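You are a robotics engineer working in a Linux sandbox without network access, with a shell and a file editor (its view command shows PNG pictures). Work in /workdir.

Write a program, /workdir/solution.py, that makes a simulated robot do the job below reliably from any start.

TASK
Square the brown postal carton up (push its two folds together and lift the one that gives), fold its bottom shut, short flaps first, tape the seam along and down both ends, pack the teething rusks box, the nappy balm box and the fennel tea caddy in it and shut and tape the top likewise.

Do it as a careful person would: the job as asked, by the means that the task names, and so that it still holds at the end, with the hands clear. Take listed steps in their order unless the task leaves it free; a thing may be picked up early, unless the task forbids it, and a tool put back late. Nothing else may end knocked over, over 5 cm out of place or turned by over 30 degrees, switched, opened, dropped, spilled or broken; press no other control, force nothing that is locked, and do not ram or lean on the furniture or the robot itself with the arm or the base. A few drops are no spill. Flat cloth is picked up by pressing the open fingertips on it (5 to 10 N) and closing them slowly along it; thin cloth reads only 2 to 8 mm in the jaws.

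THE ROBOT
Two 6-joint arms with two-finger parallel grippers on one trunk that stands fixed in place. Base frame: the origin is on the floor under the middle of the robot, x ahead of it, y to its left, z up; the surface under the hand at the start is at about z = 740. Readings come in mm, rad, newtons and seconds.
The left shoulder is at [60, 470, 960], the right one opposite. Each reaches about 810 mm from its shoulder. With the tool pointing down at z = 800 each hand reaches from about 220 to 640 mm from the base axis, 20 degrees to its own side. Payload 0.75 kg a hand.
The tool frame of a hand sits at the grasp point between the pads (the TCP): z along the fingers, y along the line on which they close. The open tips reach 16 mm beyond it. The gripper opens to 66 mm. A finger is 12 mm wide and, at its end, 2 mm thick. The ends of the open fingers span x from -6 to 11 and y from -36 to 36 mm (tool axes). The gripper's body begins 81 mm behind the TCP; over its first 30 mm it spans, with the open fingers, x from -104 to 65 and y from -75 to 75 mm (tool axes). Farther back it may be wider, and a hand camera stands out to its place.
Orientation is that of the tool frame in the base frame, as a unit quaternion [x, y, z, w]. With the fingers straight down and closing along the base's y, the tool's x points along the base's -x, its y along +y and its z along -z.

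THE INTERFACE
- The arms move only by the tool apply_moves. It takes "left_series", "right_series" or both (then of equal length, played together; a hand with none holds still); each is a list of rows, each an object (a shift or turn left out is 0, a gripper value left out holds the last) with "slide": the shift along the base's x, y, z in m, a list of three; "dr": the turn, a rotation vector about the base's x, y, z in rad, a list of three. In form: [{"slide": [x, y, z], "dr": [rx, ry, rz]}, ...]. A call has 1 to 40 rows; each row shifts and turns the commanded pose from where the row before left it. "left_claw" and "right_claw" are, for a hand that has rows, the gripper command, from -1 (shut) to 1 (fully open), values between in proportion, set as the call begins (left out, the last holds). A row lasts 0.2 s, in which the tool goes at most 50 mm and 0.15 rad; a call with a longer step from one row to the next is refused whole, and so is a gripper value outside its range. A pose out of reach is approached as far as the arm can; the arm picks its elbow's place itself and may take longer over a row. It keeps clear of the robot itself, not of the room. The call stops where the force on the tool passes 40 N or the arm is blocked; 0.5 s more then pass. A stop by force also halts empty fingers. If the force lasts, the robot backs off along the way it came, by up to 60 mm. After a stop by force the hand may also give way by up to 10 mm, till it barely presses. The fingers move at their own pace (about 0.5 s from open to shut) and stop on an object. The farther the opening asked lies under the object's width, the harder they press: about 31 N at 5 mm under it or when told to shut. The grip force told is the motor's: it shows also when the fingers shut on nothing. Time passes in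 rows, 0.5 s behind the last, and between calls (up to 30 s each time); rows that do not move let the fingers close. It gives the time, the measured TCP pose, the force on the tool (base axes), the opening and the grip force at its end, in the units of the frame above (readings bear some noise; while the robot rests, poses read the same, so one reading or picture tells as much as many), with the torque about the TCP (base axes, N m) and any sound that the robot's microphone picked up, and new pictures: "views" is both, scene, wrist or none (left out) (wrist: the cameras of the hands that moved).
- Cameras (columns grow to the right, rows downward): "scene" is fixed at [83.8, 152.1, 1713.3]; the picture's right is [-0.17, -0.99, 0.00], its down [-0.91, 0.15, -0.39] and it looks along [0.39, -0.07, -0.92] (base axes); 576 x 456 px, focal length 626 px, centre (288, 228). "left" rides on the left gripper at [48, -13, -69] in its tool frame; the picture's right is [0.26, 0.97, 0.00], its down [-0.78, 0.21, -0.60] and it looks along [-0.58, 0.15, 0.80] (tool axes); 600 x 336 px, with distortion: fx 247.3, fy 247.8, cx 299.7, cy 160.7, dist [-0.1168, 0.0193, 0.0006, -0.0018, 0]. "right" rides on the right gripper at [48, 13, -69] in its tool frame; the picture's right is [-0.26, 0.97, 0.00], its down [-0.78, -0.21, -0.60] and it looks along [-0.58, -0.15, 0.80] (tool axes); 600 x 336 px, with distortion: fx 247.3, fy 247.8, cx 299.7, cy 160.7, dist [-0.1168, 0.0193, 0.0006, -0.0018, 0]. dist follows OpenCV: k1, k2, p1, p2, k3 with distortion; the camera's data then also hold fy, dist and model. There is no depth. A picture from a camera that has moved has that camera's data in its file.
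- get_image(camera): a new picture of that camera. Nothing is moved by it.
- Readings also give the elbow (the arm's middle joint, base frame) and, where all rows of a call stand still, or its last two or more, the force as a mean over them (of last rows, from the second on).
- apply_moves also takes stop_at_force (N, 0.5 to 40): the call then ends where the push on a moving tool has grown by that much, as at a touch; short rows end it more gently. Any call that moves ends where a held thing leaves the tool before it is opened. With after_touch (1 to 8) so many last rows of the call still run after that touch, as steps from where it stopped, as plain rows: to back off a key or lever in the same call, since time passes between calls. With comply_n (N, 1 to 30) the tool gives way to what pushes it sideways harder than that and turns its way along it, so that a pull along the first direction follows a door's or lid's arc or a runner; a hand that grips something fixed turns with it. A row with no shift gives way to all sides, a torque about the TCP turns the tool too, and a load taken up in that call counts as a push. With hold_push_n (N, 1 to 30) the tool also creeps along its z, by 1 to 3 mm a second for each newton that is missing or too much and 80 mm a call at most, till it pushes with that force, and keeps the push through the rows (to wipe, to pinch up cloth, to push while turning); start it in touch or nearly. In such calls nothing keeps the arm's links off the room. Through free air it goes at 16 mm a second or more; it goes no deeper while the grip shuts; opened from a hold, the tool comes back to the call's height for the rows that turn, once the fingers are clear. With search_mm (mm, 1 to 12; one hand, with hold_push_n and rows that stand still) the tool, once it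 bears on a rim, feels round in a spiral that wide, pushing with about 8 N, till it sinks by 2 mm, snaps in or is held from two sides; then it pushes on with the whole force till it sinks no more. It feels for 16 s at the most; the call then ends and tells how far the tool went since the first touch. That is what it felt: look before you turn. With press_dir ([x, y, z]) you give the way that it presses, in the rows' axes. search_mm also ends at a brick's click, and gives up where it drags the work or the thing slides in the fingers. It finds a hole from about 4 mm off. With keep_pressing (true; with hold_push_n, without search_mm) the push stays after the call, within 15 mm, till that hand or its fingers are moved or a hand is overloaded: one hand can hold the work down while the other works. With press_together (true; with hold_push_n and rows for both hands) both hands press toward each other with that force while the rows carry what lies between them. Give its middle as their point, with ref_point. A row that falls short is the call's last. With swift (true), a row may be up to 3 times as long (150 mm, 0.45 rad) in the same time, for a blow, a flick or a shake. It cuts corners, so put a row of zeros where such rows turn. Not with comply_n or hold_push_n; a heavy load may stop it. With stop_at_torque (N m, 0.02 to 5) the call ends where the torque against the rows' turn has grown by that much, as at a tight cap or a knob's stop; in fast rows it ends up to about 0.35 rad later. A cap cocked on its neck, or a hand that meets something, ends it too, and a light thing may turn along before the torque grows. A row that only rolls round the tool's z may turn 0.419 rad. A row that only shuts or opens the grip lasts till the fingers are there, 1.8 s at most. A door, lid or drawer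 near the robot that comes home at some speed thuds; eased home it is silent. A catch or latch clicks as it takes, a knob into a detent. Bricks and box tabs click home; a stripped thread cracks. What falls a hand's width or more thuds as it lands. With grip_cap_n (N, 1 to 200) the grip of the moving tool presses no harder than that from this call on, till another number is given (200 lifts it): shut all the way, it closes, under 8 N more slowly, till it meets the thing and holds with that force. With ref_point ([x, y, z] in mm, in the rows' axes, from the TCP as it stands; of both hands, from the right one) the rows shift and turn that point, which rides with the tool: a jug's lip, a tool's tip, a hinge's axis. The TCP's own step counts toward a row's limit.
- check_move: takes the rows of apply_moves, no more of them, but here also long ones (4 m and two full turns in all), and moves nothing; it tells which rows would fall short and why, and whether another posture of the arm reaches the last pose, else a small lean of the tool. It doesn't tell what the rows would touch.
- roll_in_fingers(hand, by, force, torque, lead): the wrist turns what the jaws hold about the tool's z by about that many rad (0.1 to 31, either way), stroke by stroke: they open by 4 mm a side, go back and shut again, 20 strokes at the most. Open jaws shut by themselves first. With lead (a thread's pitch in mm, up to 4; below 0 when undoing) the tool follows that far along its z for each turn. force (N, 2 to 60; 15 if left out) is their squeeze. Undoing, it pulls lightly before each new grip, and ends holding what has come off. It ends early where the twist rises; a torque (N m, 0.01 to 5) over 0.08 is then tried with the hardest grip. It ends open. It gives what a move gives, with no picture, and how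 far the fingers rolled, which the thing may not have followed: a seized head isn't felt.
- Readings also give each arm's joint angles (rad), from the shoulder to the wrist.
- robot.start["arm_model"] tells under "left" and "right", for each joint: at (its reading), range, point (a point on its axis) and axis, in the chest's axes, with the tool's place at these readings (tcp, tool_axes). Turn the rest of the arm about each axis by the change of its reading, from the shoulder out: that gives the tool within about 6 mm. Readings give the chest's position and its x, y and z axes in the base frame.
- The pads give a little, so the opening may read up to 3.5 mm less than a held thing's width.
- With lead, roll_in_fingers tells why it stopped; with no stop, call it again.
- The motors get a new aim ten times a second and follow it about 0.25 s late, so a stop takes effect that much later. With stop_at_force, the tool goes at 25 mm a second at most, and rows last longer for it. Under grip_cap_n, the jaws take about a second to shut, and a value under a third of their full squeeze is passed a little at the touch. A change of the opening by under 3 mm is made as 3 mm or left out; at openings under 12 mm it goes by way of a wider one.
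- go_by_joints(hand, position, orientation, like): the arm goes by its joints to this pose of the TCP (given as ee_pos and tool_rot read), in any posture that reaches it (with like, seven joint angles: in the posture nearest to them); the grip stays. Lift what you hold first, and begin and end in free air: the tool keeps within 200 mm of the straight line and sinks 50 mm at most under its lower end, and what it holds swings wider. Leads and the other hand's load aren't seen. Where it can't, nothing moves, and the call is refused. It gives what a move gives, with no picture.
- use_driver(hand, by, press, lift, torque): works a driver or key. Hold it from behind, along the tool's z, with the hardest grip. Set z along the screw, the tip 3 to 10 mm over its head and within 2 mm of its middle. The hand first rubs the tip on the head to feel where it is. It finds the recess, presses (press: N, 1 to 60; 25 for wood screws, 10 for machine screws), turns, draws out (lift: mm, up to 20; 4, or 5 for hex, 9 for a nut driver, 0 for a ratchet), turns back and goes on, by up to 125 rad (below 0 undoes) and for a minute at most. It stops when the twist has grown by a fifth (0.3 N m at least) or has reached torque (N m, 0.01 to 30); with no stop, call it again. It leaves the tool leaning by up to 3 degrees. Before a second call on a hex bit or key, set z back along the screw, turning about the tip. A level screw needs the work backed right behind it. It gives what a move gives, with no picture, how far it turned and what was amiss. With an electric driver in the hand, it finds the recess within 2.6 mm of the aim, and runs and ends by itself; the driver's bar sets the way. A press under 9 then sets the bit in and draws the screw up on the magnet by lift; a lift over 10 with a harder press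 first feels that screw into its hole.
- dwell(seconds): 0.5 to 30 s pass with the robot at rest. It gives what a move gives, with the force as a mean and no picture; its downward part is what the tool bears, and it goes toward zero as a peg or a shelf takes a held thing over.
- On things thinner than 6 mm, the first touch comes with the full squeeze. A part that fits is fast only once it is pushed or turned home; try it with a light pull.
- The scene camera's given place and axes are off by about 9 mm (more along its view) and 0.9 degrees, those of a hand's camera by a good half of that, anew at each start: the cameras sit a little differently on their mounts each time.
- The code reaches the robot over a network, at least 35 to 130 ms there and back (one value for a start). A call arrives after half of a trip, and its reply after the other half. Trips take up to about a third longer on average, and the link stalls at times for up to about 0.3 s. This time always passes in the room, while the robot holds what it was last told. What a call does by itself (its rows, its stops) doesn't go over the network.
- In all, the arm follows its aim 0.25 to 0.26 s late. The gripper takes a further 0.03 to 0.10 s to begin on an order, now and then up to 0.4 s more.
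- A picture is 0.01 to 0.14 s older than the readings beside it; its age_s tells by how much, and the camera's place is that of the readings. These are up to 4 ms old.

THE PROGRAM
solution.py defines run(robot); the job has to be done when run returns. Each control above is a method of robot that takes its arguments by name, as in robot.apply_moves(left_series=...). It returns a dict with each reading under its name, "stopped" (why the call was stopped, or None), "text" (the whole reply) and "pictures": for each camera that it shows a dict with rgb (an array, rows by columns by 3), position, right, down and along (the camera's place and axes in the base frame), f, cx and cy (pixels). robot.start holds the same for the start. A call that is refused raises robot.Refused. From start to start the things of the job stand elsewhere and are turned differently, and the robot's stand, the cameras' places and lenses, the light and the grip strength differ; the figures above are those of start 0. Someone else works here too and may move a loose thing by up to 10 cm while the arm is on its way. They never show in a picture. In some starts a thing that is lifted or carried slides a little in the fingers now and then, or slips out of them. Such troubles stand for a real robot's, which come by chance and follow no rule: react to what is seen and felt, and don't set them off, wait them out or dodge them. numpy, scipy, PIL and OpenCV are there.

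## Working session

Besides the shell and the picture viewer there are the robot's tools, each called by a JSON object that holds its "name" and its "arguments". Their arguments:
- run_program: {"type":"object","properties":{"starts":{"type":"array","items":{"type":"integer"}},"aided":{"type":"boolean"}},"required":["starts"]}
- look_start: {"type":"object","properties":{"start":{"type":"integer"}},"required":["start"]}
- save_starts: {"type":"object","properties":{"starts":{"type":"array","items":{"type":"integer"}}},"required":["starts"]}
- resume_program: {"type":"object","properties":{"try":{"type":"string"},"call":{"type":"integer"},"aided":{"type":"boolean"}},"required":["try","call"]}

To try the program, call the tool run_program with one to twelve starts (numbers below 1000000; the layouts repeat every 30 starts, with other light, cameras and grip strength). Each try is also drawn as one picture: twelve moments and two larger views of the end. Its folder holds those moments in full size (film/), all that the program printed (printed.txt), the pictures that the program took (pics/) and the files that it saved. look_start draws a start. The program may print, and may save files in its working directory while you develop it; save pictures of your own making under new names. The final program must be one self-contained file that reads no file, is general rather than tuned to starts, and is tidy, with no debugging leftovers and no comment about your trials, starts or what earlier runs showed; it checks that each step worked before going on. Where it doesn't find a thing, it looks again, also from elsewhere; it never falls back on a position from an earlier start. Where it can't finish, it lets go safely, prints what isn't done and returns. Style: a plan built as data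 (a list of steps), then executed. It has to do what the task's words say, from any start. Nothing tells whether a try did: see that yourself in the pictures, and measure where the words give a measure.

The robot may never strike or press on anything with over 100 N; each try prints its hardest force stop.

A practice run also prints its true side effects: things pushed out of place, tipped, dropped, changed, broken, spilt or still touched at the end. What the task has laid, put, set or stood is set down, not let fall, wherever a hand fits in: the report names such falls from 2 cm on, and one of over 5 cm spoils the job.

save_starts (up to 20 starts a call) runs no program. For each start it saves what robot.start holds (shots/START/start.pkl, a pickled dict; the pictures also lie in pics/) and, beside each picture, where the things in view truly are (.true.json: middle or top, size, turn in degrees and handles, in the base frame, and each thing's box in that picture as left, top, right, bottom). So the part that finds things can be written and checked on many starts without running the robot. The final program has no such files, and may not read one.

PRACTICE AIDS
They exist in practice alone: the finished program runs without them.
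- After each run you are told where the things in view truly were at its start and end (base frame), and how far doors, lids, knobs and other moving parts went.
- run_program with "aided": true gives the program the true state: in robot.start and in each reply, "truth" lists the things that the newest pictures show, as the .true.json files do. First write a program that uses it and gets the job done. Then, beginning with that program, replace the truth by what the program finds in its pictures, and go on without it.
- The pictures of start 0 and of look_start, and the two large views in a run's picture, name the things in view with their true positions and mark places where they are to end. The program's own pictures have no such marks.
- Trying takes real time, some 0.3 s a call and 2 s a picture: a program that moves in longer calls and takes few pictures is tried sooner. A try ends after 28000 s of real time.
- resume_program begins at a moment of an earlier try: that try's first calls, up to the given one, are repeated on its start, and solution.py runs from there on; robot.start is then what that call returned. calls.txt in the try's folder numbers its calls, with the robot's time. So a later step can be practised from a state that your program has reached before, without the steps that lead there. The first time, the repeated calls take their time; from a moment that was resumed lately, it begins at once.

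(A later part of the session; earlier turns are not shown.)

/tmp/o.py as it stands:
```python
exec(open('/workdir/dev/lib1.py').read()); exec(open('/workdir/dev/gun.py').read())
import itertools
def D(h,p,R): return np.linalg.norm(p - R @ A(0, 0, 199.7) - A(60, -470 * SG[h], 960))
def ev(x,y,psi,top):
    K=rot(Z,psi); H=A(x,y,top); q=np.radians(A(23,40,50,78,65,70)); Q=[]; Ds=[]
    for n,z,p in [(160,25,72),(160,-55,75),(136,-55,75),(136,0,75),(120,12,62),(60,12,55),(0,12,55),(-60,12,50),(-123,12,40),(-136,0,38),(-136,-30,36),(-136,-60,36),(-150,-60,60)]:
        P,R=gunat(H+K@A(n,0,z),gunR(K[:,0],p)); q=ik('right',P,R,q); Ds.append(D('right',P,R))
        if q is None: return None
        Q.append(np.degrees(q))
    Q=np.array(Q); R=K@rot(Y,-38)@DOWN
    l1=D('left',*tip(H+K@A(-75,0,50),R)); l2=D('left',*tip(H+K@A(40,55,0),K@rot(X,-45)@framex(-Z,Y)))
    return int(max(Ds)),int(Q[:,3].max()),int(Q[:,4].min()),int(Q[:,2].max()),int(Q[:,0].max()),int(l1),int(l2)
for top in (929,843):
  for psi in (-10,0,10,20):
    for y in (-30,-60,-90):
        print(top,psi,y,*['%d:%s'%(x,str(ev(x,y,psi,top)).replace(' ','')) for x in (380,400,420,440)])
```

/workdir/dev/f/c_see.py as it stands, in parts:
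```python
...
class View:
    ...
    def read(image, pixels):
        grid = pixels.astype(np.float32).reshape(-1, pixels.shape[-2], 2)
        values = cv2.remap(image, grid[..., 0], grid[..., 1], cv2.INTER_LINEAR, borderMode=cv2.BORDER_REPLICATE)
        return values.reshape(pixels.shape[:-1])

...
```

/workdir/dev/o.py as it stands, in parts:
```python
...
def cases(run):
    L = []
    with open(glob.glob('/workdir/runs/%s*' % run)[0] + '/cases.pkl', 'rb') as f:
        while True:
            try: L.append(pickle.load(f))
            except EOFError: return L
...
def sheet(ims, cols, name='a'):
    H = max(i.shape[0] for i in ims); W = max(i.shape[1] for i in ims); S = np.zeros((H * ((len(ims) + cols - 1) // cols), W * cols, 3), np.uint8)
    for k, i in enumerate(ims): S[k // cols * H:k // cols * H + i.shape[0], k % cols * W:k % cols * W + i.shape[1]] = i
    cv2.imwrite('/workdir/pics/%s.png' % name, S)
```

{"name": "run_program", "arguments": {"starts": [39,40,41,44,45,46], "aided": true}}

```text
start 39: the program ran to its end; ended at 816 s after 435 calls; force stops 0; side effects: none; picture: runs/083_start39/film.png
truly, at the start (base frame, mm): brown postal carton middle [406.0, 2.0, 742.0], turned -69.0 degrees; teething rusks box middle [574.0, 266.0, 779.0], turned -96.0 degrees; brown postal carton inside top [364.0, -14.0, 828.0], turned -69.0 degrees; nappy balm box middle [400.0, 284.0, 761.0], turned -92.0 degrees; fennel tea caddy middle [488.0, 275.0, 780.0], turned -96.0 degrees; brown postal carton front bottom flap middle [318.0, -31.0, 742.0], turned to 0.0 degrees (shut 90.0, open 0.0); brown postal carton left bottom flap middle [309.0, 3.0, 749.0], turned to 0.0 degrees (shut 90.0, open 0.0); brown postal carton back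 bottom flap middle [378.0, -190.0, 752.0], turned to 0.0 degrees (shut 90.0, open 0.0); brown postal carton left wall middle [393.0, 35.0, 749.0], turned to 2.0 degrees (shut 90.0, open 0.0); brown postal carton back wall middle [466.0, -157.0, 752.0], turned to 178.0 degrees (shut 90.0, open 0.0); brown postal carton left top flap middle [477.0, 67.0, 749.0], turned to 0.0 degrees (shut 90.0, open 0.0); brown postal carton front top flap middle [493.0, 36.0, 742.0], turned to 0.0 degrees (shut 90.0, open 0.0); brown postal carton back top flap middle [554.0, -123.0, 752.0], turned to 0.0 degrees (shut 90.0, open 0.0); cream goods tray middle [490.0, 275.0, 747.0], turned -96.0 degrees
truly, at the end (base frame, mm): teething rusks box middle [281.0, 37.0, 782.0], turned -88.0 degrees; brown postal carton inside top [372.0, 53.0, 748.0], turned 1.0 degrees; nappy balm box middle [359.0, 37.0, 764.0], turned 2.0 degrees; fennel tea caddy middle [363.0, 96.0, 780.0], turned -95.0 degrees; brown postal carton front top flap middle [370.0, 158.0, 882.0], turned to -25.1 degrees (shut 90.0, open 0.0); brown postal carton left top flap middle [254.0, 50.0, 882.0], turned to 0.0 degrees (shut 90.0, open 0.0); brown postal carton left wall middle [253.0, 50.0, 792.0], turned to 87.8 degrees (shut 90.0, open 0.0); cream goods tray middle [490.0, 275.0, 747.0], turned -96.0 degrees; brown postal carton front bottom flap middle [371.0, 97.0, 742.0], turned to 90.2 degrees (shut 90.0, open 0.0); brown postal carton right top flap middle [497.0, 56.0, 882.0], turned to 0.0 degrees (shut 90.0, open 0.0); brown postal carton left bottom flap middle [297.0, 53.0, 746.0], turned to 90.0 degrees (shut 90.0, open 0.0); brown postal carton back top flap middle [380.0, -52.0, 882.0], turned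 to -24.7 degrees (shut 90.0, open 0.0); red tape gun middle [563.0, -388.0, 769.0], turned 22.0 degrees; brown postal carton right wall middle [497.0, 55.0, 792.0], turned to 87.8 degrees (shut 90.0, open 0.0); brown postal carton right bottom flap middle [454.0, 53.0, 746.0], turned to 90.0 degrees (shut 90.0, open 0.0); brown postal carton back bottom flap middle [379.0, 9.0, 742.0], turned to 90.0 degrees (shut 90.0, open 0.0)
truly, parts that move: brown postal carton front bottom flap turns from 90 (shut) to 0 (open) degrees: 0 at the start, -30.9 to 90.5 on the way, 90.2 at the end; brown postal carton left bottom flap turns from 90 (shut) to 0 (open) degrees: 0 at the start, -0.5 to 158.5 on the way, 90 at the end; brown postal carton back bottom flap turns from 90 (shut) to 0 (open) degrees: 0 at the start, -32.8 to 90.4 on the way, 90 at the end; brown postal carton left wall turns from 90 (shut) to 0 (open) degrees: 2 at the start, 2 to 133.1 on the way, 87.8 at the end; brown postal carton back wall turns from 90 (shut) to 0 (open) degrees: 178 at the start, 46.9 to 178 on the way, 92.2 at the end; brown postal carton left top flap turns from 90 (shut) to 0 (open) degrees: 0 at the start, 0 to 0 on the way, 0 at the end; brown postal carton front top flap turns from 90 (shut) to 0 (open) degrees: 0 at the start, -52.4 to 2.6 on the way, -25.1 at the end; brown postal carton back top flap turns from 90 (shut) to 0 (open) degrees: 0 at the start, -51.9 to 0.5 on the way, -24.7 at the end
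Trying to pack the fennel tea caddy: the fennel tea caddy isn't to be seen in the carton.
Trying to pack the fennel tea caddy: the fennel tea caddy isn't to be seen.
Trying to pack the fennel tea caddy: the fennel tea caddy isn't to be seen.
Trying to pack the fennel tea caddy: the fennel tea caddy isn't to be seen.
Not done: pack the fennel tea caddy; turn the carton for its short flaps; fold the short top flaps; turn the seam toward the gun; fold the long top flaps; hold the top shut; tape the top; take the hands away

start 40: the program ran to its end; ended at 856 s after 470 calls; force stops 0; side effects: none; picture: runs/083_start40/film.png
truly, at the start (base frame, mm): brown postal carton middle [418.0, 31.0, 742.0], turned -75.0 degrees; teething rusks box middle [473.0, 301.0, 779.0], turned -91.0 degrees; brown postal carton inside top [375.0, 19.0, 828.0], turned -75.0 degrees; nappy balm box middle [298.0, 303.0, 761.0], turned -87.0 degrees; fennel tea caddy middle [386.0, 302.0, 780.0], turned -91.0 degrees; brown postal carton front bottom flap middle [328.0, 6.0, 742.0], turned to 0.0 degrees (shut 90.0, open 0.0); brown postal carton left bottom flap middle [322.0, 41.0, 749.0], turned to 0.0 degrees (shut 90.0, open 0.0); brown postal carton left wall middle [409.0, 64.0, 749.0], turned to 2.0 degrees (shut 90.0, open 0.0); brown postal carton back bottom flap middle [372.0, -158.0, 752.0], turned to 0.0 degrees (shut 90.0, open 0.0); brown postal carton back wall middle [463.0, -133.0, 752.0], turned to 178.0 degrees (shut 90.0, open 0.0); cream goods tray middle [388.0, 302.0, 747.0], turned -91.0 degrees; brown postal carton left top flap middle [496.0, 88.0, 749.0], turned to 0.0 degrees (shut 90.0, open 0.0); brown postal carton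 front top flap middle [509.0, 55.0, 742.0], turned to 0.0 degrees (shut 90.0, open 0.0); brown postal carton back top flap middle [553.0, -109.0, 752.0], turned to 0.0 degrees (shut 90.0, open 0.0); red tape gun middle [455.0, -378.0, 769.0], turned -7.0 degrees
truly, at the end (base frame, mm): teething rusks box middle [287.0, 39.0, 782.0], turned -92.0 degrees; brown postal carton inside top [371.0, 51.0, 748.0], turned -1.0 degrees; nappy balm box middle [365.0, 37.0, 764.0], turned -2.0 degrees; fennel tea caddy middle [368.0, 91.0, 780.0], turned -92.0 degrees; brown postal carton front top flap middle [373.0, 152.0, 884.0], turned to -20.0 degrees (shut 90.0, open 0.0); brown postal carton left top flap middle [252.0, 53.0, 882.0], turned to 0.0 degrees (shut 90.0, open 0.0); cream goods tray middle [388.0, 302.0, 747.0], turned -91.0 degrees; red tape gun middle [459.0, -377.0, 769.0], turned -8.0 degrees; brown postal carton left wall middle [252.0, 53.0, 792.0], turned to 87.9 degrees (shut 90.0, open 0.0); brown postal carton front bottom flap middle [372.0, 94.0, 742.0], turned to 90.3 degrees (shut 90.0, open 0.0); brown postal carton left bottom flap middle [295.0, 54.0, 746.0], turned to 90.0 degrees (shut 90.0, open 0.0); brown postal carton right top flap middle [496.0, 48.0, 882.0], turned to 0.0 degrees (shut 90.0, open 0.0); brown postal carton back top flap middle [375.0, -55.0, 882.0], turned to -24.9 degrees (shut 90.0, open 0.0); brown postal carton right wall middle [496.0, 48.0, 792.0], turned to 87.9 degrees (shut 90.0, open 0.0); brown postal carton right bottom flap middle [452.0, 47.0, 746.0], turned to 90.0 degrees (shut 90.0, open 0.0); brown postal carton back bottom flap middle [376.0, 7.0, 742.0], turned to 90.0 degrees (shut 90.0, open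 0.0)
truly, parts that move: brown postal carton front bottom flap turns from 90 (shut) to 0 (open) degrees: 0 at the start, -32.2 to 90.5 on the way, 90.3 at the end; brown postal carton left bottom flap turns from 90 (shut) to 0 (open) degrees: 0 at the start, 0 to 158.2 on the way, 90 at the end; brown postal carton left wall turns from 90 (shut) to 0 (open) degrees: 2 at the start, 2 to 131.9 on the way, 87.9 at the end; brown postal carton back bottom flap turns from 90 (shut) to 0 (open) degrees: 0 at the start, -33.3 to 90.5 on the way, 90 at the end; brown postal carton back wall turns from 90 (shut) to 0 (open) degrees: 178 at the start, 48.1 to 178 on the way, 92.1 at the end; brown postal carton left top flap turns from 90 (shut) to 0 (open) degrees: 0 at the start, 0 to 0 on the way, 0 at the end; brown postal carton front top flap turns from 90 (shut) to 0 (open) degrees: 0 at the start, -49.8 to 2.3 on the way, -20 at the end; brown postal carton back top flap turns from 90 (shut) to 0 (open) degrees: 0 at the start, -52.1 to 1.7 on the way, -24.9 at the end
Trying to pack the nappy balm box: the nappy balm box isn't in the fingers.
Trying to pack the fennel tea caddy: the fennel tea caddy isn't to be seen in the carton.
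Trying to pack the fennel tea caddy: the fennel tea caddy isn't to be seen.
Trying to pack the fennel tea caddy: the fennel tea caddy isn't to be seen.
Trying to pack the fennel tea caddy: the fennel tea caddy isn't to be seen.
Not done: pack the fennel tea caddy; turn the carton for its short flaps; fold the short top flaps; turn the seam toward the gun; fold the long top flaps; hold the top shut; tape the top; take the hands away

start 41: the program ran to its end; ended at 1058 s after 584 calls; force stops 0; side effects: none; picture: runs/083_start41/film.png
truly, at the start (base frame, mm): brown postal carton middle [450.0, 15.0, 742.0], turned -108.0 degrees; teething rusks box middle [513.0, 284.0, 779.0], turned -95.0 degrees; brown postal carton inside top [407.0, 29.0, 828.0], turned -108.0 degrees; nappy balm box middle [339.0, 300.0, 761.0], turned -91.0 degrees; fennel tea caddy middle [426.0, 292.0, 780.0], turned -95.0 degrees; brown postal carton back bottom flap middle [308.0, -118.0, 752.0], turned to 0.0 degrees (shut 90.0, open 0.0); brown postal carton back wall middle [397.0, -147.0, 752.0], turned to 178.0 degrees (shut 90.0, open 0.0); brown postal carton front bottom flap middle [361.0, 44.0, 742.0], turned to 0.0 degrees (shut 90.0, open 0.0); brown postal carton left bottom flap middle [375.0, 76.0, 749.0], turned to 0.0 degrees (shut 90.0, open 0.0); brown postal carton left wall middle [461.0, 48.0, 749.0], turned to 2.0 degrees (shut 90.0, open 0.0); brown postal carton back top flap middle [486.0, -176.0, 752.0], turned to 0.0 degrees (shut 90.0, open 0.0); brown postal carton front top flap middle [539.0, -15.0, 742.0], turned to 0.0 degrees (shut 90.0, open 0.0); brown postal carton left top flap middle [546.0, 20.0, 749.0],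 turned to 0.0 degrees (shut 90.0, open 0.0); cream goods tray middle [428.0, 292.0, 747.0], turned -95.0 degrees; red tape gun middle [421.0, -433.0, 769.0], turned -13.0 degrees
truly, at the end (base frame, mm): brown postal carton middle [374.0, 133.0, 792.0], turned -2.0 degrees; teething rusks box middle [282.0, 36.0, 782.0], turned -91.0 degrees; brown postal carton inside top [372.0, 46.0, 748.0], turned -2.0 degrees; nappy balm box middle [361.0, 39.0, 764.0], turned -1.0 degrees; fennel tea caddy middle [367.0, 87.0, 780.0], turned -97.0 degrees; brown postal carton front top flap middle [375.0, 146.0, 884.0], turned to -17.5 degrees (shut 90.0, open 0.0); brown postal carton left top flap middle [252.0, 49.0, 882.0], turned to -0.7 degrees (shut 90.0, open 0.0); red tape gun middle [428.0, -431.0, 769.0], turned -13.0 degrees; cream goods tray middle [428.0, 292.0, 747.0], turned -95.0 degrees; brown postal carton left wall middle [253.0, 49.0, 792.0], turned to 88.2 degrees (shut 90.0, open 0.0); brown postal carton front bottom flap middle [373.0, 90.0, 742.0], turned to 90.2 degrees (shut 90.0, open 0.0); brown postal carton back top flap middle [374.0, -59.0, 882.0], turned to -24.7 degrees (shut 90.0, open 0.0); brown postal carton left bottom flap middle [296.0, 50.0, 746.0], turned to 90.0 degrees (shut 90.0, open 0.0); brown postal carton right top flap middle [496.0, 43.0, 882.0], turned to 0.0 degrees (shut 90.0, open 0.0); brown postal carton right wall middle [496.0, 43.0, 792.0], turned to 88.2 degrees (shut 90.0, open 0.0); brown postal carton right bottom flap middle [453.0, 43.0, 746.0], turned to 90.0 degrees (shut 90.0, open 0.0)
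truly, parts that move: brown postal carton back bottom flap turns from 90 (shut) to 0 (open) degrees: 0 at the start, -32.5 to 90.4 on the way, 90 at the end; brown postal carton back wall turns from 90 (shut) to 0 (open) degrees: 178 at the start, 45.9 to 178 on the way, 91.8 at the end; brown postal carton front bottom flap turns from 90 (shut) to 0 (open) degrees: 0 at the start, -33.5 to 90.4 on the way, 90.2 at the end; brown postal carton left bottom flap turns from 90 (shut) to 0 (open) degrees: 0 at the start, -0.3 to 156.2 on the way, 90 at the end; brown postal carton left wall turns from 90 (shut) to 0 (open) degrees: 2 at the start, 2 to 134.1 on the way, 88.2 at the end; brown postal carton back top flap turns from 90 (shut) to 0 (open) degrees: 0 at the start, -51.6 to 1.5 on the way, -24.7 at the end; brown postal carton front top flap turns from 90 (shut) to 0 (open) degrees: 0 at the start, -50.4 to 2.2 on the way, -17.5 at the end; brown postal carton left top flap turns from 90 (shut) to 0 (open) degrees: 0 at the start, -0.7 to 0 on the way, -0.7 at the end
Trying to tape the bottom: the roller doesn't get down the near end.
Trying to pack the fennel tea caddy: the fennel tea caddy isn't to be seen in the carton.
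Trying to pack the fennel tea caddy: the fennel tea caddy isn't to be seen.
Trying to pack the fennel tea caddy: the fennel tea caddy isn't to be seen.
Trying to pack the fennel tea caddy: the fennel tea caddy isn't to be seen.
Not done: pack the fennel tea caddy; turn the carton for its short flaps; fold the short top flaps; turn the seam toward the gun; fold the long top flaps; hold the top shut; tape the top; take the hands away

start 44: the program ran to its end; ended at 836 s after 458 calls; force stops 0; side effects: none; picture: runs/083_start44/film.png
truly, at the start (base frame, mm): brown postal carton middle [383.0, 43.0, 742.0], turned -88.0 degrees; teething rusks box middle [513.0, 339.0, 779.0], turned -89.0 degrees; brown postal carton inside top [338.0, 42.0, 828.0], turned -88.0 degrees; nappy balm box middle [338.0, 336.0, 761.0], turned -85.0 degrees; fennel tea caddy middle [426.0, 337.0, 780.0], turned -89.0 degrees; brown postal carton front bottom flap middle [289.0, 40.0, 742.0], turned to 0.0 degrees (shut 90.0, open 0.0); brown postal carton left bottom flap middle [292.0, 76.0, 749.0], turned to 0.0 degrees (shut 90.0, open 0.0); brown postal carton back bottom flap middle [294.0, -129.0, 752.0], turned to 0.0 degrees (shut 90.0, open 0.0); brown postal carton left wall middle [381.0, 79.0, 749.0], turned to 2.0 degrees (shut 90.0, open 0.0); brown postal carton back wall middle [388.0, -126.0, 752.0], turned to 178.0 degrees (shut 90.0, open 0.0); cream goods tray middle [428.0, 337.0, 747.0], turned -89.0 degrees; brown postal carton left top flap middle [471.0, 81.0, 749.0], turned to 0.0 degrees (shut 90.0, open 0.0); brown postal carton front top flap middle [476.0, 46.0, 742.0], turned to 0.0 degrees (shut 90.0, open 0.0);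 brown postal carton back top flap middle [482.0, -123.0, 752.0], turned to 0.0 degrees (shut 90.0, open 0.0)
truly, at the end (base frame, mm): teething rusks box middle [268.0, 40.0, 782.0], turned -90.0 degrees; brown postal carton inside top [361.0, 52.0, 748.0], turned -1.0 degrees; nappy balm box middle [346.0, 42.0, 764.0], turned 0.0 degrees; fennel tea caddy middle [354.0, 94.0, 781.0], turned -90.0 degrees; brown postal carton front top flap middle [364.0, 157.0, 882.0], turned to -25.1 degrees (shut 90.0, open 0.0); brown postal carton left top flap middle [242.0, 55.0, 882.0], turned to -1.2 degrees (shut 90.0, open 0.0); red tape gun middle [463.0, -370.0, 769.0], turned 12.0 degrees; cream goods tray middle [428.0, 337.0, 747.0], turned -89.0 degrees; brown postal carton front bottom flap middle [362.0, 96.0, 742.0], turned to 90.2 degrees (shut 90.0, open 0.0); brown postal carton back top flap middle [365.0, -53.0, 882.0], turned to -24.4 degrees (shut 90.0, open 0.0); brown postal carton right top flap middle [486.0, 49.0, 882.0], turned to -0.0 degrees (shut 90.0, open 0.0); brown postal carton left bottom flap middle [286.0, 55.0, 746.0], turned to 90.0 degrees (shut 90.0, open 0.0); brown postal carton right wall middle [486.0, 49.0, 792.0], turned to 87.9 degrees (shut 90.0, open 0.0); brown postal carton right bottom flap middle [443.0, 49.0, 746.0], turned to 90.0 degrees (shut 90.0, open 0.0); brown postal carton back wall middle [365.0, -35.0, 792.0], turned to 92.1 degrees (shut 90.0, open 0.0); brown postal carton back bottom flap middle [366.0, 8.0, 742.0], turned to 90.0 degrees (shut 90.0, open 0.0)
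truly, parts that move: brown postal carton front bottom flap turns from 90 (shut) to 0 (open) degrees: 0 at the start, -31.3 to 90.4 on the way, 90.2 at the end; brown postal carton left bottom flap turns from 90 (shut) to 0 (open) degrees: 0 at the start, -1.3 to 155.6 on the way, 90 at the end; brown postal carton back bottom flap turns from 90 (shut) to 0 (open) degrees: 0 at the start, -31.3 to 90.5 on the way, 90 at the end; brown postal carton left wall turns from 90 (shut) to 0 (open) degrees: 2 at the start, 2 to 131.9 on the way, 87.9 at the end; brown postal carton back wall turns from 90 (shut) to 0 (open) degrees: 178 at the start, 48.1 to 178 on the way, 92.1 at the end; brown postal carton left top flap turns from 90 (shut) to 0 (open) degrees: 0 at the start, -1.2 to 0 on the way, -1.2 at the end; brown postal carton front top flap turns from 90 (shut) to 0 (open) degrees: 0 at the start, -52.6 to 2.5 on the way, -25.1 at the end; brown postal carton back top flap turns from 90 (shut) to 0 (open) degrees: 0 at the start, -51.1 to 1 on the way, -24.4 at the end
Trying to pack the fennel tea caddy: the fennel tea caddy isn't to be seen in the carton.
Trying to pack the fennel tea caddy: the fennel tea caddy isn't to be seen.
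Trying to pack the fennel tea caddy: the fennel tea caddy isn't to be seen.
Trying to pack the fennel tea caddy: the fennel tea caddy isn't to be seen.
Not done: pack the fennel tea caddy; turn the carton for its short flaps; fold the short top flaps; turn the seam toward the gun; fold the long top flaps; hold the top shut; tape the top; take the hands away

start 45: the program ran to its end; ended at 818 s after 443 calls; force stops 0; side effects: none; picture: runs/083_start45/film.png
truly, at the start (base frame, mm): brown postal carton middle [384.0, 46.0, 742.0], turned -107.0 degrees; teething rusks box middle [507.0, 283.0, 779.0], turned -93.0 degrees; brown postal carton inside top [341.0, 59.0, 828.0], turned -107.0 degrees; nappy balm box middle [332.0, 292.0, 761.0], turned -89.0 degrees; fennel tea caddy middle [420.0, 287.0, 780.0], turned -93.0 degrees; brown postal carton back bottom flap middle [244.0, -89.0, 752.0], turned to 0.0 degrees (shut 90.0, open 0.0); brown postal carton back wall middle [334.0, -116.0, 752.0], turned to 178.0 degrees (shut 90.0, open 0.0); brown postal carton front bottom flap middle [294.0, 73.0, 742.0], turned to 0.0 degrees (shut 90.0, open 0.0); brown postal carton left bottom flap middle [308.0, 106.0, 749.0], turned to 0.0 degrees (shut 90.0, open 0.0); brown postal carton left wall middle [394.0, 79.0, 749.0], turned to 2.0 degrees (shut 90.0, open 0.0); brown postal carton back top flap middle [423.0, -144.0, 752.0], turned to 0.0 degrees (shut 90.0, open 0.0); cream goods tray middle [422.0, 287.0, 747.0], turned -93.0 degrees; brown postal carton front top flap middle [473.0, 18.0, 742.0], turned to 0.0 degrees (shut 90.0, open 0.0); brown postal carton left top flap middle [480.0, 53.0, 749.0], turned to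 0.0 degrees (shut 90.0, open 0.0)
truly, at the end (base frame, mm): brown postal carton middle [384.0, 146.0, 792.0], turned 3.0 degrees; teething rusks box middle [298.0, 36.0, 782.0], turned -86.0 degrees; nappy balm box middle [376.0, 43.0, 764.0], turned 3.0 degrees; fennel tea caddy middle [379.0, 98.0, 780.0], turned -91.0 degrees; brown postal carton front top flap middle [383.0, 164.0, 882.0], turned to -24.8 degrees (shut 90.0, open 0.0); red tape gun middle [409.0, -383.0, 769.0], turned 1.0 degrees; brown postal carton left top flap middle [269.0, 53.0, 882.0], turned to 0.6 degrees (shut 90.0, open 0.0); cream goods tray middle [422.0, 287.0, 747.0], turned -93.0 degrees; brown postal carton left wall middle [269.0, 53.0, 792.0], turned to 88.1 degrees (shut 90.0, open 0.0); brown postal carton front bottom flap middle [386.0, 102.0, 742.0], turned to 90.2 degrees (shut 90.0, open 0.0); brown postal carton right top flap middle [512.0, 65.0, 882.0], turned to 0.0 degrees (shut 90.0, open 0.0); brown postal carton left bottom flap middle [312.0, 56.0, 746.0], turned to 90.0 degrees (shut 90.0, open 0.0); brown postal carton back top flap middle [398.0, -45.0, 882.0], turned to -24.3 degrees (shut 90.0, open 0.0); brown postal carton right wall middle [512.0, 65.0, 792.0], turned to 88.1 degrees (shut 90.0, open 0.0); brown postal carton right bottom flap middle [469.0, 62.0, 746.0], turned to 90.0 degrees (shut 90.0, open 0.0); brown postal carton back bottom flap middle [395.0, 16.0, 742.0], turned to 90.0 degrees (shut 90.0, open 0.0)
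truly, parts that move: brown postal carton back bottom flap turns from 90 (shut) to 0 (open) degrees: 0 at the start, -32.2 to 90.4 on the way, 90 at the end; brown postal carton back wall turns from 90 (shut) to 0 (open) degrees: 178 at the start, 45 to 178 on the way, 91.9 at the end; brown postal carton front bottom flap turns from 90 (shut) to 0 (open) degrees: 0 at the start, -32 to 90.5 on the way, 90.2 at the end; brown postal carton left bottom flap turns from 90 (shut) to 0 (open) degrees: 0 at the start, -0.7 to 158.3 on the way, 90 at the end; brown postal carton left wall turns from 90 (shut) to 0 (open) degrees: 2 at the start, 2 to 135 on the way, 88.1 at the end; brown postal carton back top flap turns from 90 (shut) to 0 (open) degrees: 0 at the start, -51.2 to 1.4 on the way, -24.3 at the end; brown postal carton front top flap turns from 90 (shut) to 0 (open) degrees: 0 at the start, -51.7 to 2.7 on the way, -24.8 at the end; brown postal carton left top flap turns from 90 (shut) to 0 (open) degrees: 0 at the start, 0 to 0.6 on the way, 0.6 at the end
Trying to pack the fennel tea caddy: the fennel tea caddy isn't to be seen in the carton.
Trying to pack the fennel tea caddy: the fennel tea caddy isn't to be seen.
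Trying to pack the fennel tea caddy: the fennel tea caddy isn't to be seen.
Trying to pack the fennel tea caddy: the fennel tea caddy isn't to be seen.
Not done: pack the fennel tea caddy; turn the carton for its short flaps; fold the short top flaps; turn the seam toward the gun; fold the long top flaps; hold the top shut; tape the top; take the hands away

start 46: the program ran to its end; ended at 1035 s after 553 calls; force stops 0; side effects: none; picture: runs/083_start46/film.png
truly, at the start (base frame, mm): brown postal carton middle [427.0, 43.0, 742.0], turned -76.0 degrees; teething rusks box middle [517.0, 290.0, 779.0], turned -96.0 degrees; brown postal carton inside top [384.0, 33.0, 828.0], turned -76.0 degrees; nappy balm box middle [343.0, 308.0, 761.0], turned -92.0 degrees; fennel tea caddy middle [430.0, 299.0, 780.0], turned -96.0 degrees; brown postal carton front bottom flap middle [336.0, 21.0, 742.0], turned to 0.0 degrees (shut 90.0, open 0.0); brown postal carton left bottom flap middle [331.0, 56.0, 749.0], turned to 0.0 degrees (shut 90.0, open 0.0); brown postal carton left wall middle [418.0, 78.0, 749.0], turned to 2.0 degrees (shut 90.0, open 0.0); brown postal carton back bottom flap middle [377.0, -144.0, 752.0], turned to 0.0 degrees (shut 90.0, open 0.0); brown postal carton back wall middle [468.0, -121.0, 752.0], turned to 178.0 degrees (shut 90.0, open 0.0); brown postal carton left top flap middle [506.0, 99.0, 749.0], turned to 0.0 degrees (shut 90.0, open 0.0); brown postal carton front top flap middle [518.0, 66.0, 742.0], turned to 0.0 degrees (shut 90.0, open 0.0); cream goods tray middle [432.0, 299.0, 747.0], turned -96.0 degrees; brown postal carton back top flap middle [559.0, -99.0, 752.0], turned to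 0.0 degrees (shut 90.0, open 0.0); red tape gun middle [524.0, -358.0, 769.0], turned 15.0 degrees
truly, at the end (base frame, mm): brown postal carton middle [374.0, 130.0, 792.0], turned -1.0 degrees; teething rusks box middle [279.0, 31.0, 782.0], turned -90.0 degrees; nappy balm box middle [357.0, 34.0, 765.0], turned 0.0 degrees; fennel tea caddy middle [361.0, 90.0, 782.0], turned -97.0 degrees; brown postal carton front top flap middle [374.0, 147.0, 883.0], turned to -23.5 degrees (shut 90.0, open 0.0); brown postal carton left top flap middle [251.0, 44.0, 882.0], turned to 0.0 degrees (shut 90.0, open 0.0); cream goods tray middle [432.0, 299.0, 747.0], turned -96.0 degrees; brown postal carton left wall middle [251.0, 44.0, 792.0], turned to 90.2 degrees (shut 90.0, open 0.0); brown postal carton back top flap middle [371.0, -62.0, 883.0], turned to -23.7 degrees (shut 90.0, open 0.0); red tape gun middle [533.0, -360.0, 769.0], turned 14.0 degrees; brown postal carton front bottom flap middle [373.0, 86.0, 742.0], turned to 90.4 degrees (shut 90.0, open 0.0); brown postal carton right top flap middle [494.0, 42.0, 882.0], turned to 0.0 degrees (shut 90.0, open 0.0); brown postal carton left bottom flap middle [294.0, 43.0, 746.0], turned to 90.1 degrees (shut 90.0, open 0.0); brown postal carton back wall middle [371.0, -44.0, 792.0], turned to 89.8 degrees (shut 90.0, open 0.0); brown postal carton right wall middle [494.0, 41.0, 792.0], turned to 90.2 degrees (shut 90.0, open 0.0); brown postal carton right bottom flap middle [451.0, 42.0, 746.0], turned to 90.8 degrees (shut 90.0, open 0.0)
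truly, parts that move: brown postal carton front bottom flap turns from 90 (shut) to 0 (open) degrees: 0 at the start, -31.6 to 90.9 on the way, 90.4 at the end; brown postal carton left bottom flap turns from 90 (shut) to 0 (open) degrees: 0 at the start, -0.9 to 155 on the way, 90.1 at the end; brown postal carton left wall turns from 90 (shut) to 0 (open) degrees: 2 at the start, 2 to 135 on the way, 90.2 at the end; brown postal carton back bottom flap turns from 90 (shut) to 0 (open) degrees: 0 at the start, -32.5 to 90.9 on the way, 90.2 at the end; brown postal carton back wall turns from 90 (shut) to 0 (open) degrees: 178 at the start, 45 to 178 on the way, 89.8 at the end; brown postal carton left top flap turns from 90 (shut) to 0 (open) degrees: 0 at the start, 0 to 0 on the way, 0 at the end; brown postal carton front top flap turns from 90 (shut) to 0 (open) degrees: 0 at the start, -52.3 to 2.7 on the way, -23.5 at the end; brown postal carton back top flap turns from 90 (shut) to 0 (open) degrees: 0 at the start, -49.7 to 1.6 on the way, -23.7 at the end
Trying to tape the bottom: the tape gun isn't to be seen in the hand.
Trying to tape the bottom: the tape gun isn't to be seen in the hand.
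Trying to pack the fennel tea caddy: the fennel tea caddy isn't to be seen in the carton.
Trying to pack the fennel tea caddy: the fennel tea caddy isn't to be seen.
Trying to pack the fennel tea caddy: the fennel tea caddy isn't to be seen.
Trying to pack the fennel tea caddy: the fennel tea caddy isn't to be seen.
Not done: pack the fennel tea caddy; turn the carton for its short flaps; fold the short top flaps; turn the seam toward the gun; fold the long top flaps; hold the top shut; tape the top; take the hands away
```

```bash
cd /workdir; dev/LS 083 | grep -v "fennel\|square_up"; grep -B8 -A14 "balm box isn't in" runs/083_start40/log.txt | cut -c1-130; cat > /tmp/v.py <<'EOF'
exec(open('/workdir/dev/o.py').read())
ims=[]
for run in ('083_start39','083_start41','083_start45'):
    for c in [c for c in cases(run) if c['kind']=='colour' and c['args'][1]=='green']:
        im=cv2.imdecode(c['pics']['left']['rgb'],1)[...,::-1][:200,100:520]; ims.append(cv2.convertScaleAbs(im,alpha=1.8))
sheet(ims,3)
EOF
python3 /tmp/v.py
```

```text
## 083_start39
END
## 083_start40
13 pack: 339 STOP stopped in row 6 (left hand): the held thing left the tool; the commanded pose is now the
13 pack: TROUBLE the nappy balm box isn't in the fingers
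END
## 083_start41
9 tape_seam: TROUBLE the roller doesn't get down the near end
END
## 083_start44
END
## 083_start45
END
## 083_start46
9 tape_seam: 154 STOP stopped in row 7 (right hand): the held thing left the tool; the commanded pose is now the
9 tape_seam: TROUBLE the tape gun isn't to be seen in the hand
9 tape_seam: TROUBLE the tape gun isn't to be seen in the hand
END
318 carton 1 upright [374 50 -1 88 -23 -25 0 0] err [5.1 -3.1 -0.3] [0 1 1 -3 2] 0.3s
325 COLOUR yellow seen 224 of 953
===== 13 pack call 326 t626
329 nappy ba [298 303 -87] err [3.2 1.8 0.2]
331 nappy ba [298 303 -87] err [3.5 0.5 0.1]
333 nappy ba [298 303 -87] err [3.6 0. 0.1]
339 STOP stopped in row 6 (left hand): the held thing left the tool; the commanded pose is now the
341 carton 1 upright [374 51 -1 88 -23 -25 0 0] err [5.1 -3.4 -0.2] [0 1 1 -3 2] 0.3s
TROUBLE the nappy balm box isn't in the fingers
347 carton 1 upright [374 50 -1 88 -23 -25 0 0] err [4.9 -3.3 -0.2] [0 1 1 -3 1] 1.4s
348 carton 1 upright [374 50 -1 88 -23 -25 0 0] err [4.9 -3.4 -0.3] [0 1 1 -2 1] 1.3s
349 carton 1 upright [374 50 -1 88 -23 -25 0 0] err [4.8 -3.4 -0.3] [0 1 0 -2 1] 1.4s
350 carton 1 upright [374 50 -1 88 -23 -25 0 0] err [7.9 -3.2 -0.5] [0 1 0 60 3] 1.4s
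351 carton 1 upright [374 50 -1 88 -23 -25 0 0] err [7.7 -3.2 -0.5] [0 1 0 61 3] 1.4s
===== 13 pack call 351 t664
354 nappy ba [304 357 -73] err [4.4 1.8 -1.5]
356 nappy ba [304 357 -73] err [3.9 -1.8 -0.5]
358 nappy ba [324 303 -73] err [-3.2 22.1 -0.1]
362 nappy ba [324 303 -73] err [2.4 1.8 0.5]
364 nappy ba [324 303 -73] err [2.6 0.5 0.3]
366 nappy ba [324 303 -73] err [3. -0.5 0.2]
373 carton 1 upright [374 50 -1 88 -23 -25 0 0] err [7.4 -3.3 -0.5] [0 1 0 62 3] 0.3s
380 COLOUR blue seen 53 of 1394
```

View /workdir/pics/a.png

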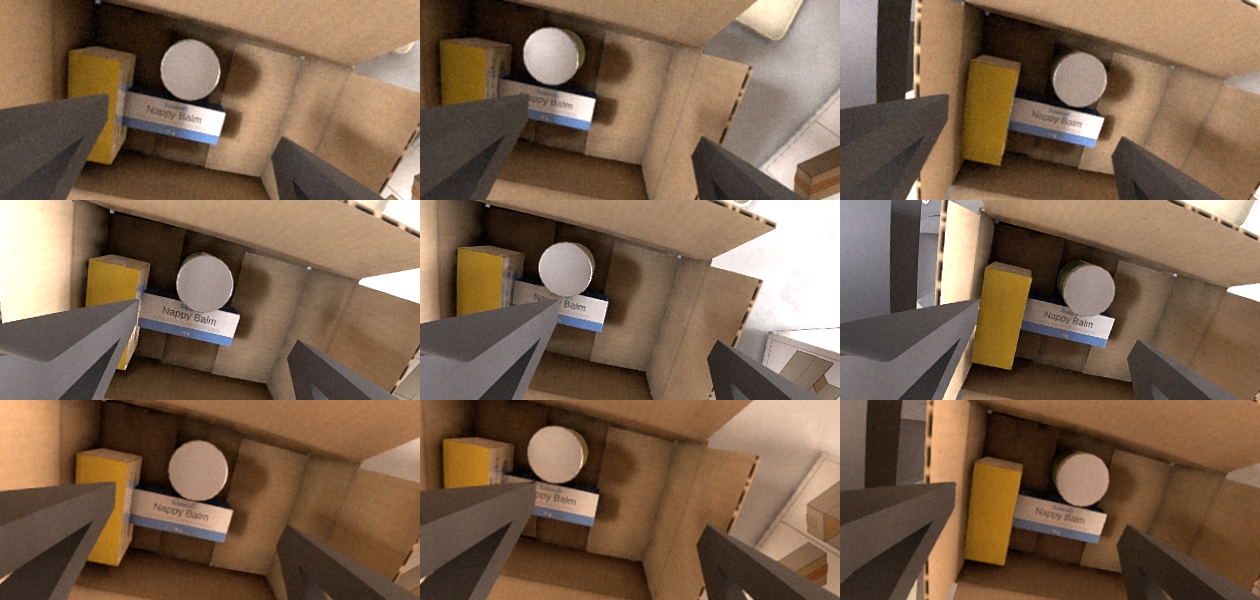

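```bash
cd /workdir; awk '/===== 9 /{c++} c>=1' runs/083_start46/log.txt | awk '/TROUBLE/{t++} {print} t==2{exit}' | cut -c1-120 | head -50; echo; grep -B9 "TROUBLE the roller" runs/083_start41/log.txt; grep -n "33[4-9] l\|34[0-3] l" runs/083_start40/moves.txt; grep "^15[2-6] " runs/083_start46/moves.txt;  sed -n '153,156p' runs/083_start46/calls.txt | cut -c1-200
```

```text
===== 9 tape_seam call 142 t332
145 tape gun [524 -362 14]
147 tape gun [524 -358 15] err [-2.3 -3.9 -0.5]
149 tape gun [524 -358 15] err [-3.8 -3.6 -0.4]
154 STOP stopped in row 7 (right hand): the held thing left the tool; the commanded pose is now the
159 T [160 50 56] (0, 0) > [136 -116 64] p65 M0.0 w0 D509
163 T [160 40 56] > [209 -356 -160] p-0 e [-61 357 190] M0.0 w0 D519
167 T [158 -44 58] > [209 -356 -160] p-0 e [-23 355 123] M-0.0 w0 D495
TROUBLE the tape gun isn't to be seen in the hand
176 carton 1 inverted [376 -75 10 91 54 54 96 999] err [-1.8 -3.3 -0.7] [-1 -74 -74 -4 0] 1.2s
177 carton 1 inverted [376 -75 10 91 54 54 96 999] err [-1.7 -3. -0.6] [-1 -34 -74 -4 0] 1.3s
178 carton 1 inverted [376 -75 10 91 54 54 96 999] err [-2.9 -2.2 -0.9] [0 -33 -74 -4 0] 1.2s
179 carton 1 inverted [376 -75 10 91 54 54 96 999] err [-1.4 -1.6 -0.3] [-1 -33 -74 -4 0] 1.2s
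180 carton 1 inverted [376 -75 10 91 54 54 96 999] err [-1.6 -0.6 -0.5] [-1 -33 -74 -4 0] 1.3s
===== 7 fold_bottom_long_flaps call 180 t383
185 carton 3 inverted [376 -75 10 91 54 54 96 94] err [-1.6 -3.5 -0.4] [0 -30 -77 -4 -73] 0.8s
===== 8 hold_shut call 187 t406
197 carton 1 inverted [376 -76 10 91 91 91 100 96] err [-1.7 -2.4 -0.4] [0 -4 -2 -7 -4] 0.3s
===== 9 tape_seam call 197 t436
200 tape gun [511 -338 1]
202 tape gun [510 -334 2] err [-1.1 -4. -0.8]
204 tape gun [510 -334 2] err [-2.5 -3.5 -0.6]
213 T [160 50 56] (0, 0) > [161 -112 54] p56 e [2 4 1] M0.2 w22 D496
217 T [160 40 56] > [158 -2 39] p57 e [-1 5 2] M0.2 w22 D503
221 T [158 -44 58] > [158 -10 -48] p59 e [0 16 -3] M0.2 w22 D477
225 T [150 -46 58] > [151 -15 -42] p58 e [0 14 -4] M0.2 w22 D465
TROUBLE the tape gun isn't to be seen in the hand

227 T [-102 11 66] (-1.5, -8) > [-102 -2 10] p65 e [1 2 3] M-0.6 w22 D328 rip, rip
231 T [-111 11 66] (-1.5, -8) > [-113 -1 9] p65 e [2 0 4] M-0.6 w22 D321
236 T [-143 8 28] > [-145 -1 9] p28 e [1 -1 0] M0.4 w22 D185
240 T [-142 -8 28] > [-145 1 -7] p28 e [2 -1 -1] M0.3 w22 D176
244 T [-135 -8 28] (6, 0) > [-112 -9 15] p20 e [1 -1 -3] M0.3 w22 D177 rip
248 T [-135 -22 28] (7, -1) > [-106 -4 10] p18 e [2 -2 -2] M-0.2 w22 D175
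252 T [-135 -36 28] (7, -1) > [-98 0 11] p14 e [0 -3 -4] M-0.5 w22 D171
256 T [-135 -50 28] (7, -1) > [-92 1 10] p10 e [-1 -2 -3] M-0.8 w22 D169 rip
260 T [-135 -64 28] (7, -1) > [-86 1 10] p6 e [-1 -3 -2] M-0.9 w23 D166
TROUBLE the roller doesn't get down the near end
282:334 l [298 343 816] e[-1.6 0.1 -1. ] 0.3 F[0 0 3] w58.1
283:335 l [298 318 802] e[-2.3 -0.4 -1.7] 0.3 F[-5 4 2] w58.1
284:336 l [301 315 763] e[0.4 -2.6 1.2] 0.3 F[2 -2 3] w58.1
285:337 l [301 317 763] e[0.5 -1.3 0.7] 0.3 F[3 -1 3] w39.2
286:338 l [301 318 793] e[0. -0.1 0.9] 0.4 F[-1 -1 -8] w39.2
287:340 l [413 242 965] e[1.3 -1.3 1.6] 0.7 F[-8 5 -3] w0.0
288:342 l [410 34 964] e[0.7 -1. 1.4] 0.7 F[-10 16 -5] w0.0
289:343 l [410 33 962] e[0.7 -1.7 -1.2] 0.5 F[2 -4 2] w0.0
152 r [485 -389 756] e[-0.6 0.1 0.4] 0.5 F[2 0 3] w53.1
153 r [485 -389 756] e[-0.7 0.1 0.3] 0.5 F[2 0 6] w21.8
155 r [525 -393 1028] e[5. 0.6 4.7] 1.3 F[-8 3 -1] w0.0
156 r [486 -163 1174] e[2.2 2. 24.5] 2.7 F[0 -1 -5] w0.0
153 346.0 s apply_moves
154 348.4 s apply_moves
155 356.2 s apply_moves
156 359.3 s apply_moves
```

```bash
cd /workdir; for f in runs/08[023]*/log.txt; do awk -v f=${f:5:11} '/ T \[/{ if ($0 ~ /-1.5, -8/) {top=$0} if ($0 ~ /\(6, 0\)/) {sub(/.*> /,"",top); sub(/ e .*/,"",top); p=prev; sub(/.*> /,"",p); sub(/ e .*/,"",p); c=$0; sub(/.*> /,"",c); sub(/ w2.* D[0-9]*/,"",c); getline n1; sub(/.*> /,"",n1); sub(/ e .*D[0-9]*/,"",n1); print f, top,"|",p,"|",c,"|",n1} prev=$0}' $f; done
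```

```text
080_start30 [-109 -4 9] p66 | [-144 0 -10] p28 | [-135 0 -15] p30 e [1 1 5] M1.0 rip | [-136 -3 -34] p31 rip
080_start30 [-109 -4 11] p65 | [-142 -1 -12] p28 | [-136 2 -12] p30 e [0 0 4] M0.9 rip | [-136 -5 -32] p31 rip
080_start35 [-111 0 10] p60 | [-146 2 -14] p29 | [-136 -3 -17] p30 e [3 0 3] M0.7 | [-136 -4 -18] p30
080_start42 [-113 1 10] p64 | [-144 -1 -8] p28 | [-136 -2 -14] p29 e [2 1 5] M0.9 rip | [-136 -6 -35] p31 rip
080_start42 [-115 -1 10] p64 | [-139 1 -7] p28 | [-137 -1 -20] p32 e [0 -1 5] M0.9 rip | [-136 -3 -36] p32 rip
080_start49 [-113 0 10] p63 | [-145 2 -8] p27 | [-136 -2 -16] p30 e [1 -2 2] M0.7 rip | [-135 -3 -33] p30
080_start49 [-111 1 10] p61 | [-145 6 -9] p28 | [-136 -2 -19] p32 e [1 -5 0] M0.9 rip | [-137 0 -37] p33 rip
082_start31 [-113 1 10] p64 | [-143 -1 -8] p28 | [-136 -3 -11] p28 e [3 -1 1] M0.8 rip | [-135 -2 -29] p29 rip
082_start32 [-109 -1 10] p62 | [-143 -2 -14] p29 | [-136 -9 -22] p32 e [-1 2 6] M0.7 | [-136 -6 -22] p32 rip
082_start33 [-112 -4 9] p64 | [-146 -1 -12] p28 | [-135 -4 -16] p29 e [2 1 6] M0.9 rip | [-136 -4 -35] p30 rip
082_start34 [-114 -1 10] p63 | [-142 3 -9] p28 | [-135 0 -16] p30 e [-1 -3 4] M0.9 rip | [-135 0 -33] p30 rip
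082_start36 [-114 -1 9] p65 | [-144 0 -10] p28 | [-135 -1 -13] p29 e [1 0 4] M0.9 rip | [-136 -2 -31] p30 rip
082_start38 [-113 3 9] p61 | [-145 2 -8] p28 | [-135 -2 -16] p31 e [1 0 -1] M0.6 rip | [-136 -5 -36] p32
083_start39 [-111 0 10] p62 | [-144 2 -10] p28 | [-137 -2 -21] p32 e [-1 -1 4] M0.8 rip | [-136 -2 -40] p33 rip
083_start40 [-110 -3 10] p68 | [-144 -2 -9] p28 | [-136 -4 -14] p29 e [3 1 5] M0.9 rip | [-135 -6 -29] p29 rip
083_start41 [-113 -1 9] p65 | [-145 1 -7] p28 | [-112 -9 15] p20 e [1 -1 -3] M0.3 rip | [-106 -4 10] p18
083_start41 [-114 0 9] p65 | [-145 3 -8] p28 | [-135 0 -7] p28 e [1 -2 -2] M0.9 rip | [-136 -3 -25] p28 rip
083_start44 [-111 -1 10] p59 | [-146 1 -14] p30 | [-136 -3 -18] p31 e [2 -2 7] M0.7 | [-136 -3 -21] p31
083_start45 [-113 1 10] p64 | [-145 -2 -10] p28 | [-135 -4 -16] p30 e [1 1 4] M0.7 rip | [-137 -7 -35] p31
083_start46 [-113 0 9] p66 | [-137 -1 -17] p30 | [-137 -3 -27] p35 e [-6 -1 5] M1.0 rip | [-137 -3 -42] p35 rip
```

```bash
cd /workdir; cat > /tmp/v.py <<'EOF'
exec(open('/workdir/dev/o.py').read())
ims=[]
for c in cases('083_start40'):
    if c['n'] in (329,341,354,362): print(c['n'],[(k,{a:b for a,b in t.items() if a not in('name','box','camera')}) for k,t in c['T'].items() if 'balm' in k])
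    if c['n'] in (329,354,362): ims.append(cv2.imdecode(c['pics']['left']['rgb'],1)[:220,100:520,::-1])
for c in cases('083_start46'):
    if c['n'] in (176,): ims.append(cv2.imdecode(c['pics']['scene']['rgb'],1)[120:340,100:520,::-1])
    if c['n'] in (163,167): ims.append(cv2.resize(cv2.imdecode(c['pics']['right']['rgb'],1)[...,::-1],(420,220)))
sheet(ims,3)
EOF
python3 /tmp/v.py; for f in runs/08[023]*/log.txt; do awk -v f=${f:9:7} '/ T \[/{ s=$0; sub(/.*> /,"",s); sub(/ p.*/,"",s); gsub(/[][]/,"",s); split(s,a," "); if ($0 ~ /T \[135 -46/ && $0 ~ /rip/ && !far) far=a[3]; if ($0 ~ /T \[-135/) near=a[3]; if ($0 ~ /T \[-157/) {printf "%s(%s,%s) ", f, far, near; far=0} }' $f; done
```

```text
329 [('nappy balm box', {'centre': [298.0, 303.0, 761.0], 'size': [110.0, 40.0, 34.0], 'yaw': -87.0, 'tilt': 0, 'foot_top_z': [744.0, 778.0]})]
341 [('nappy balm box', {'centre': [304.0, 357.0, 768.0], 'size': [110.0, 40.0, 34.0], 'yaw': -73.0, 'tilt': 7, 'foot_top_z': [744.0, 792.0]})]
354 [('nappy balm box', {'centre': [304.0, 357.0, 768.0], 'size': [110.0, 40.0, 34.0], 'yaw': -73.0, 'tilt': 7, 'foot_top_z': [744.0, 792.0]})]
362 [('nappy balm box', {'centre': [324.0, 303.0, 761.0], 'size': [110.0, 40.0, 34.0], 'yaw': -73.0, 'tilt': 0, 'foot_top_z': [744.0, 778.0]})]
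start30(-45,-50) start30(-45,-47) start35(-49,-48) start42(-48,-48) start42(-49,-46) start49(-48,-44) start49(-46,-47) start31(-44,-46) start32(-43,-51) start33(-48,-49) start34(-49,-50) start36(-48,-47) start38(-45,-45) start39(-47,-45) start40(-46,-45) start41(-47,-41) start44(-48,-48) start45(-44,-48) start46(-48,-49) 
```

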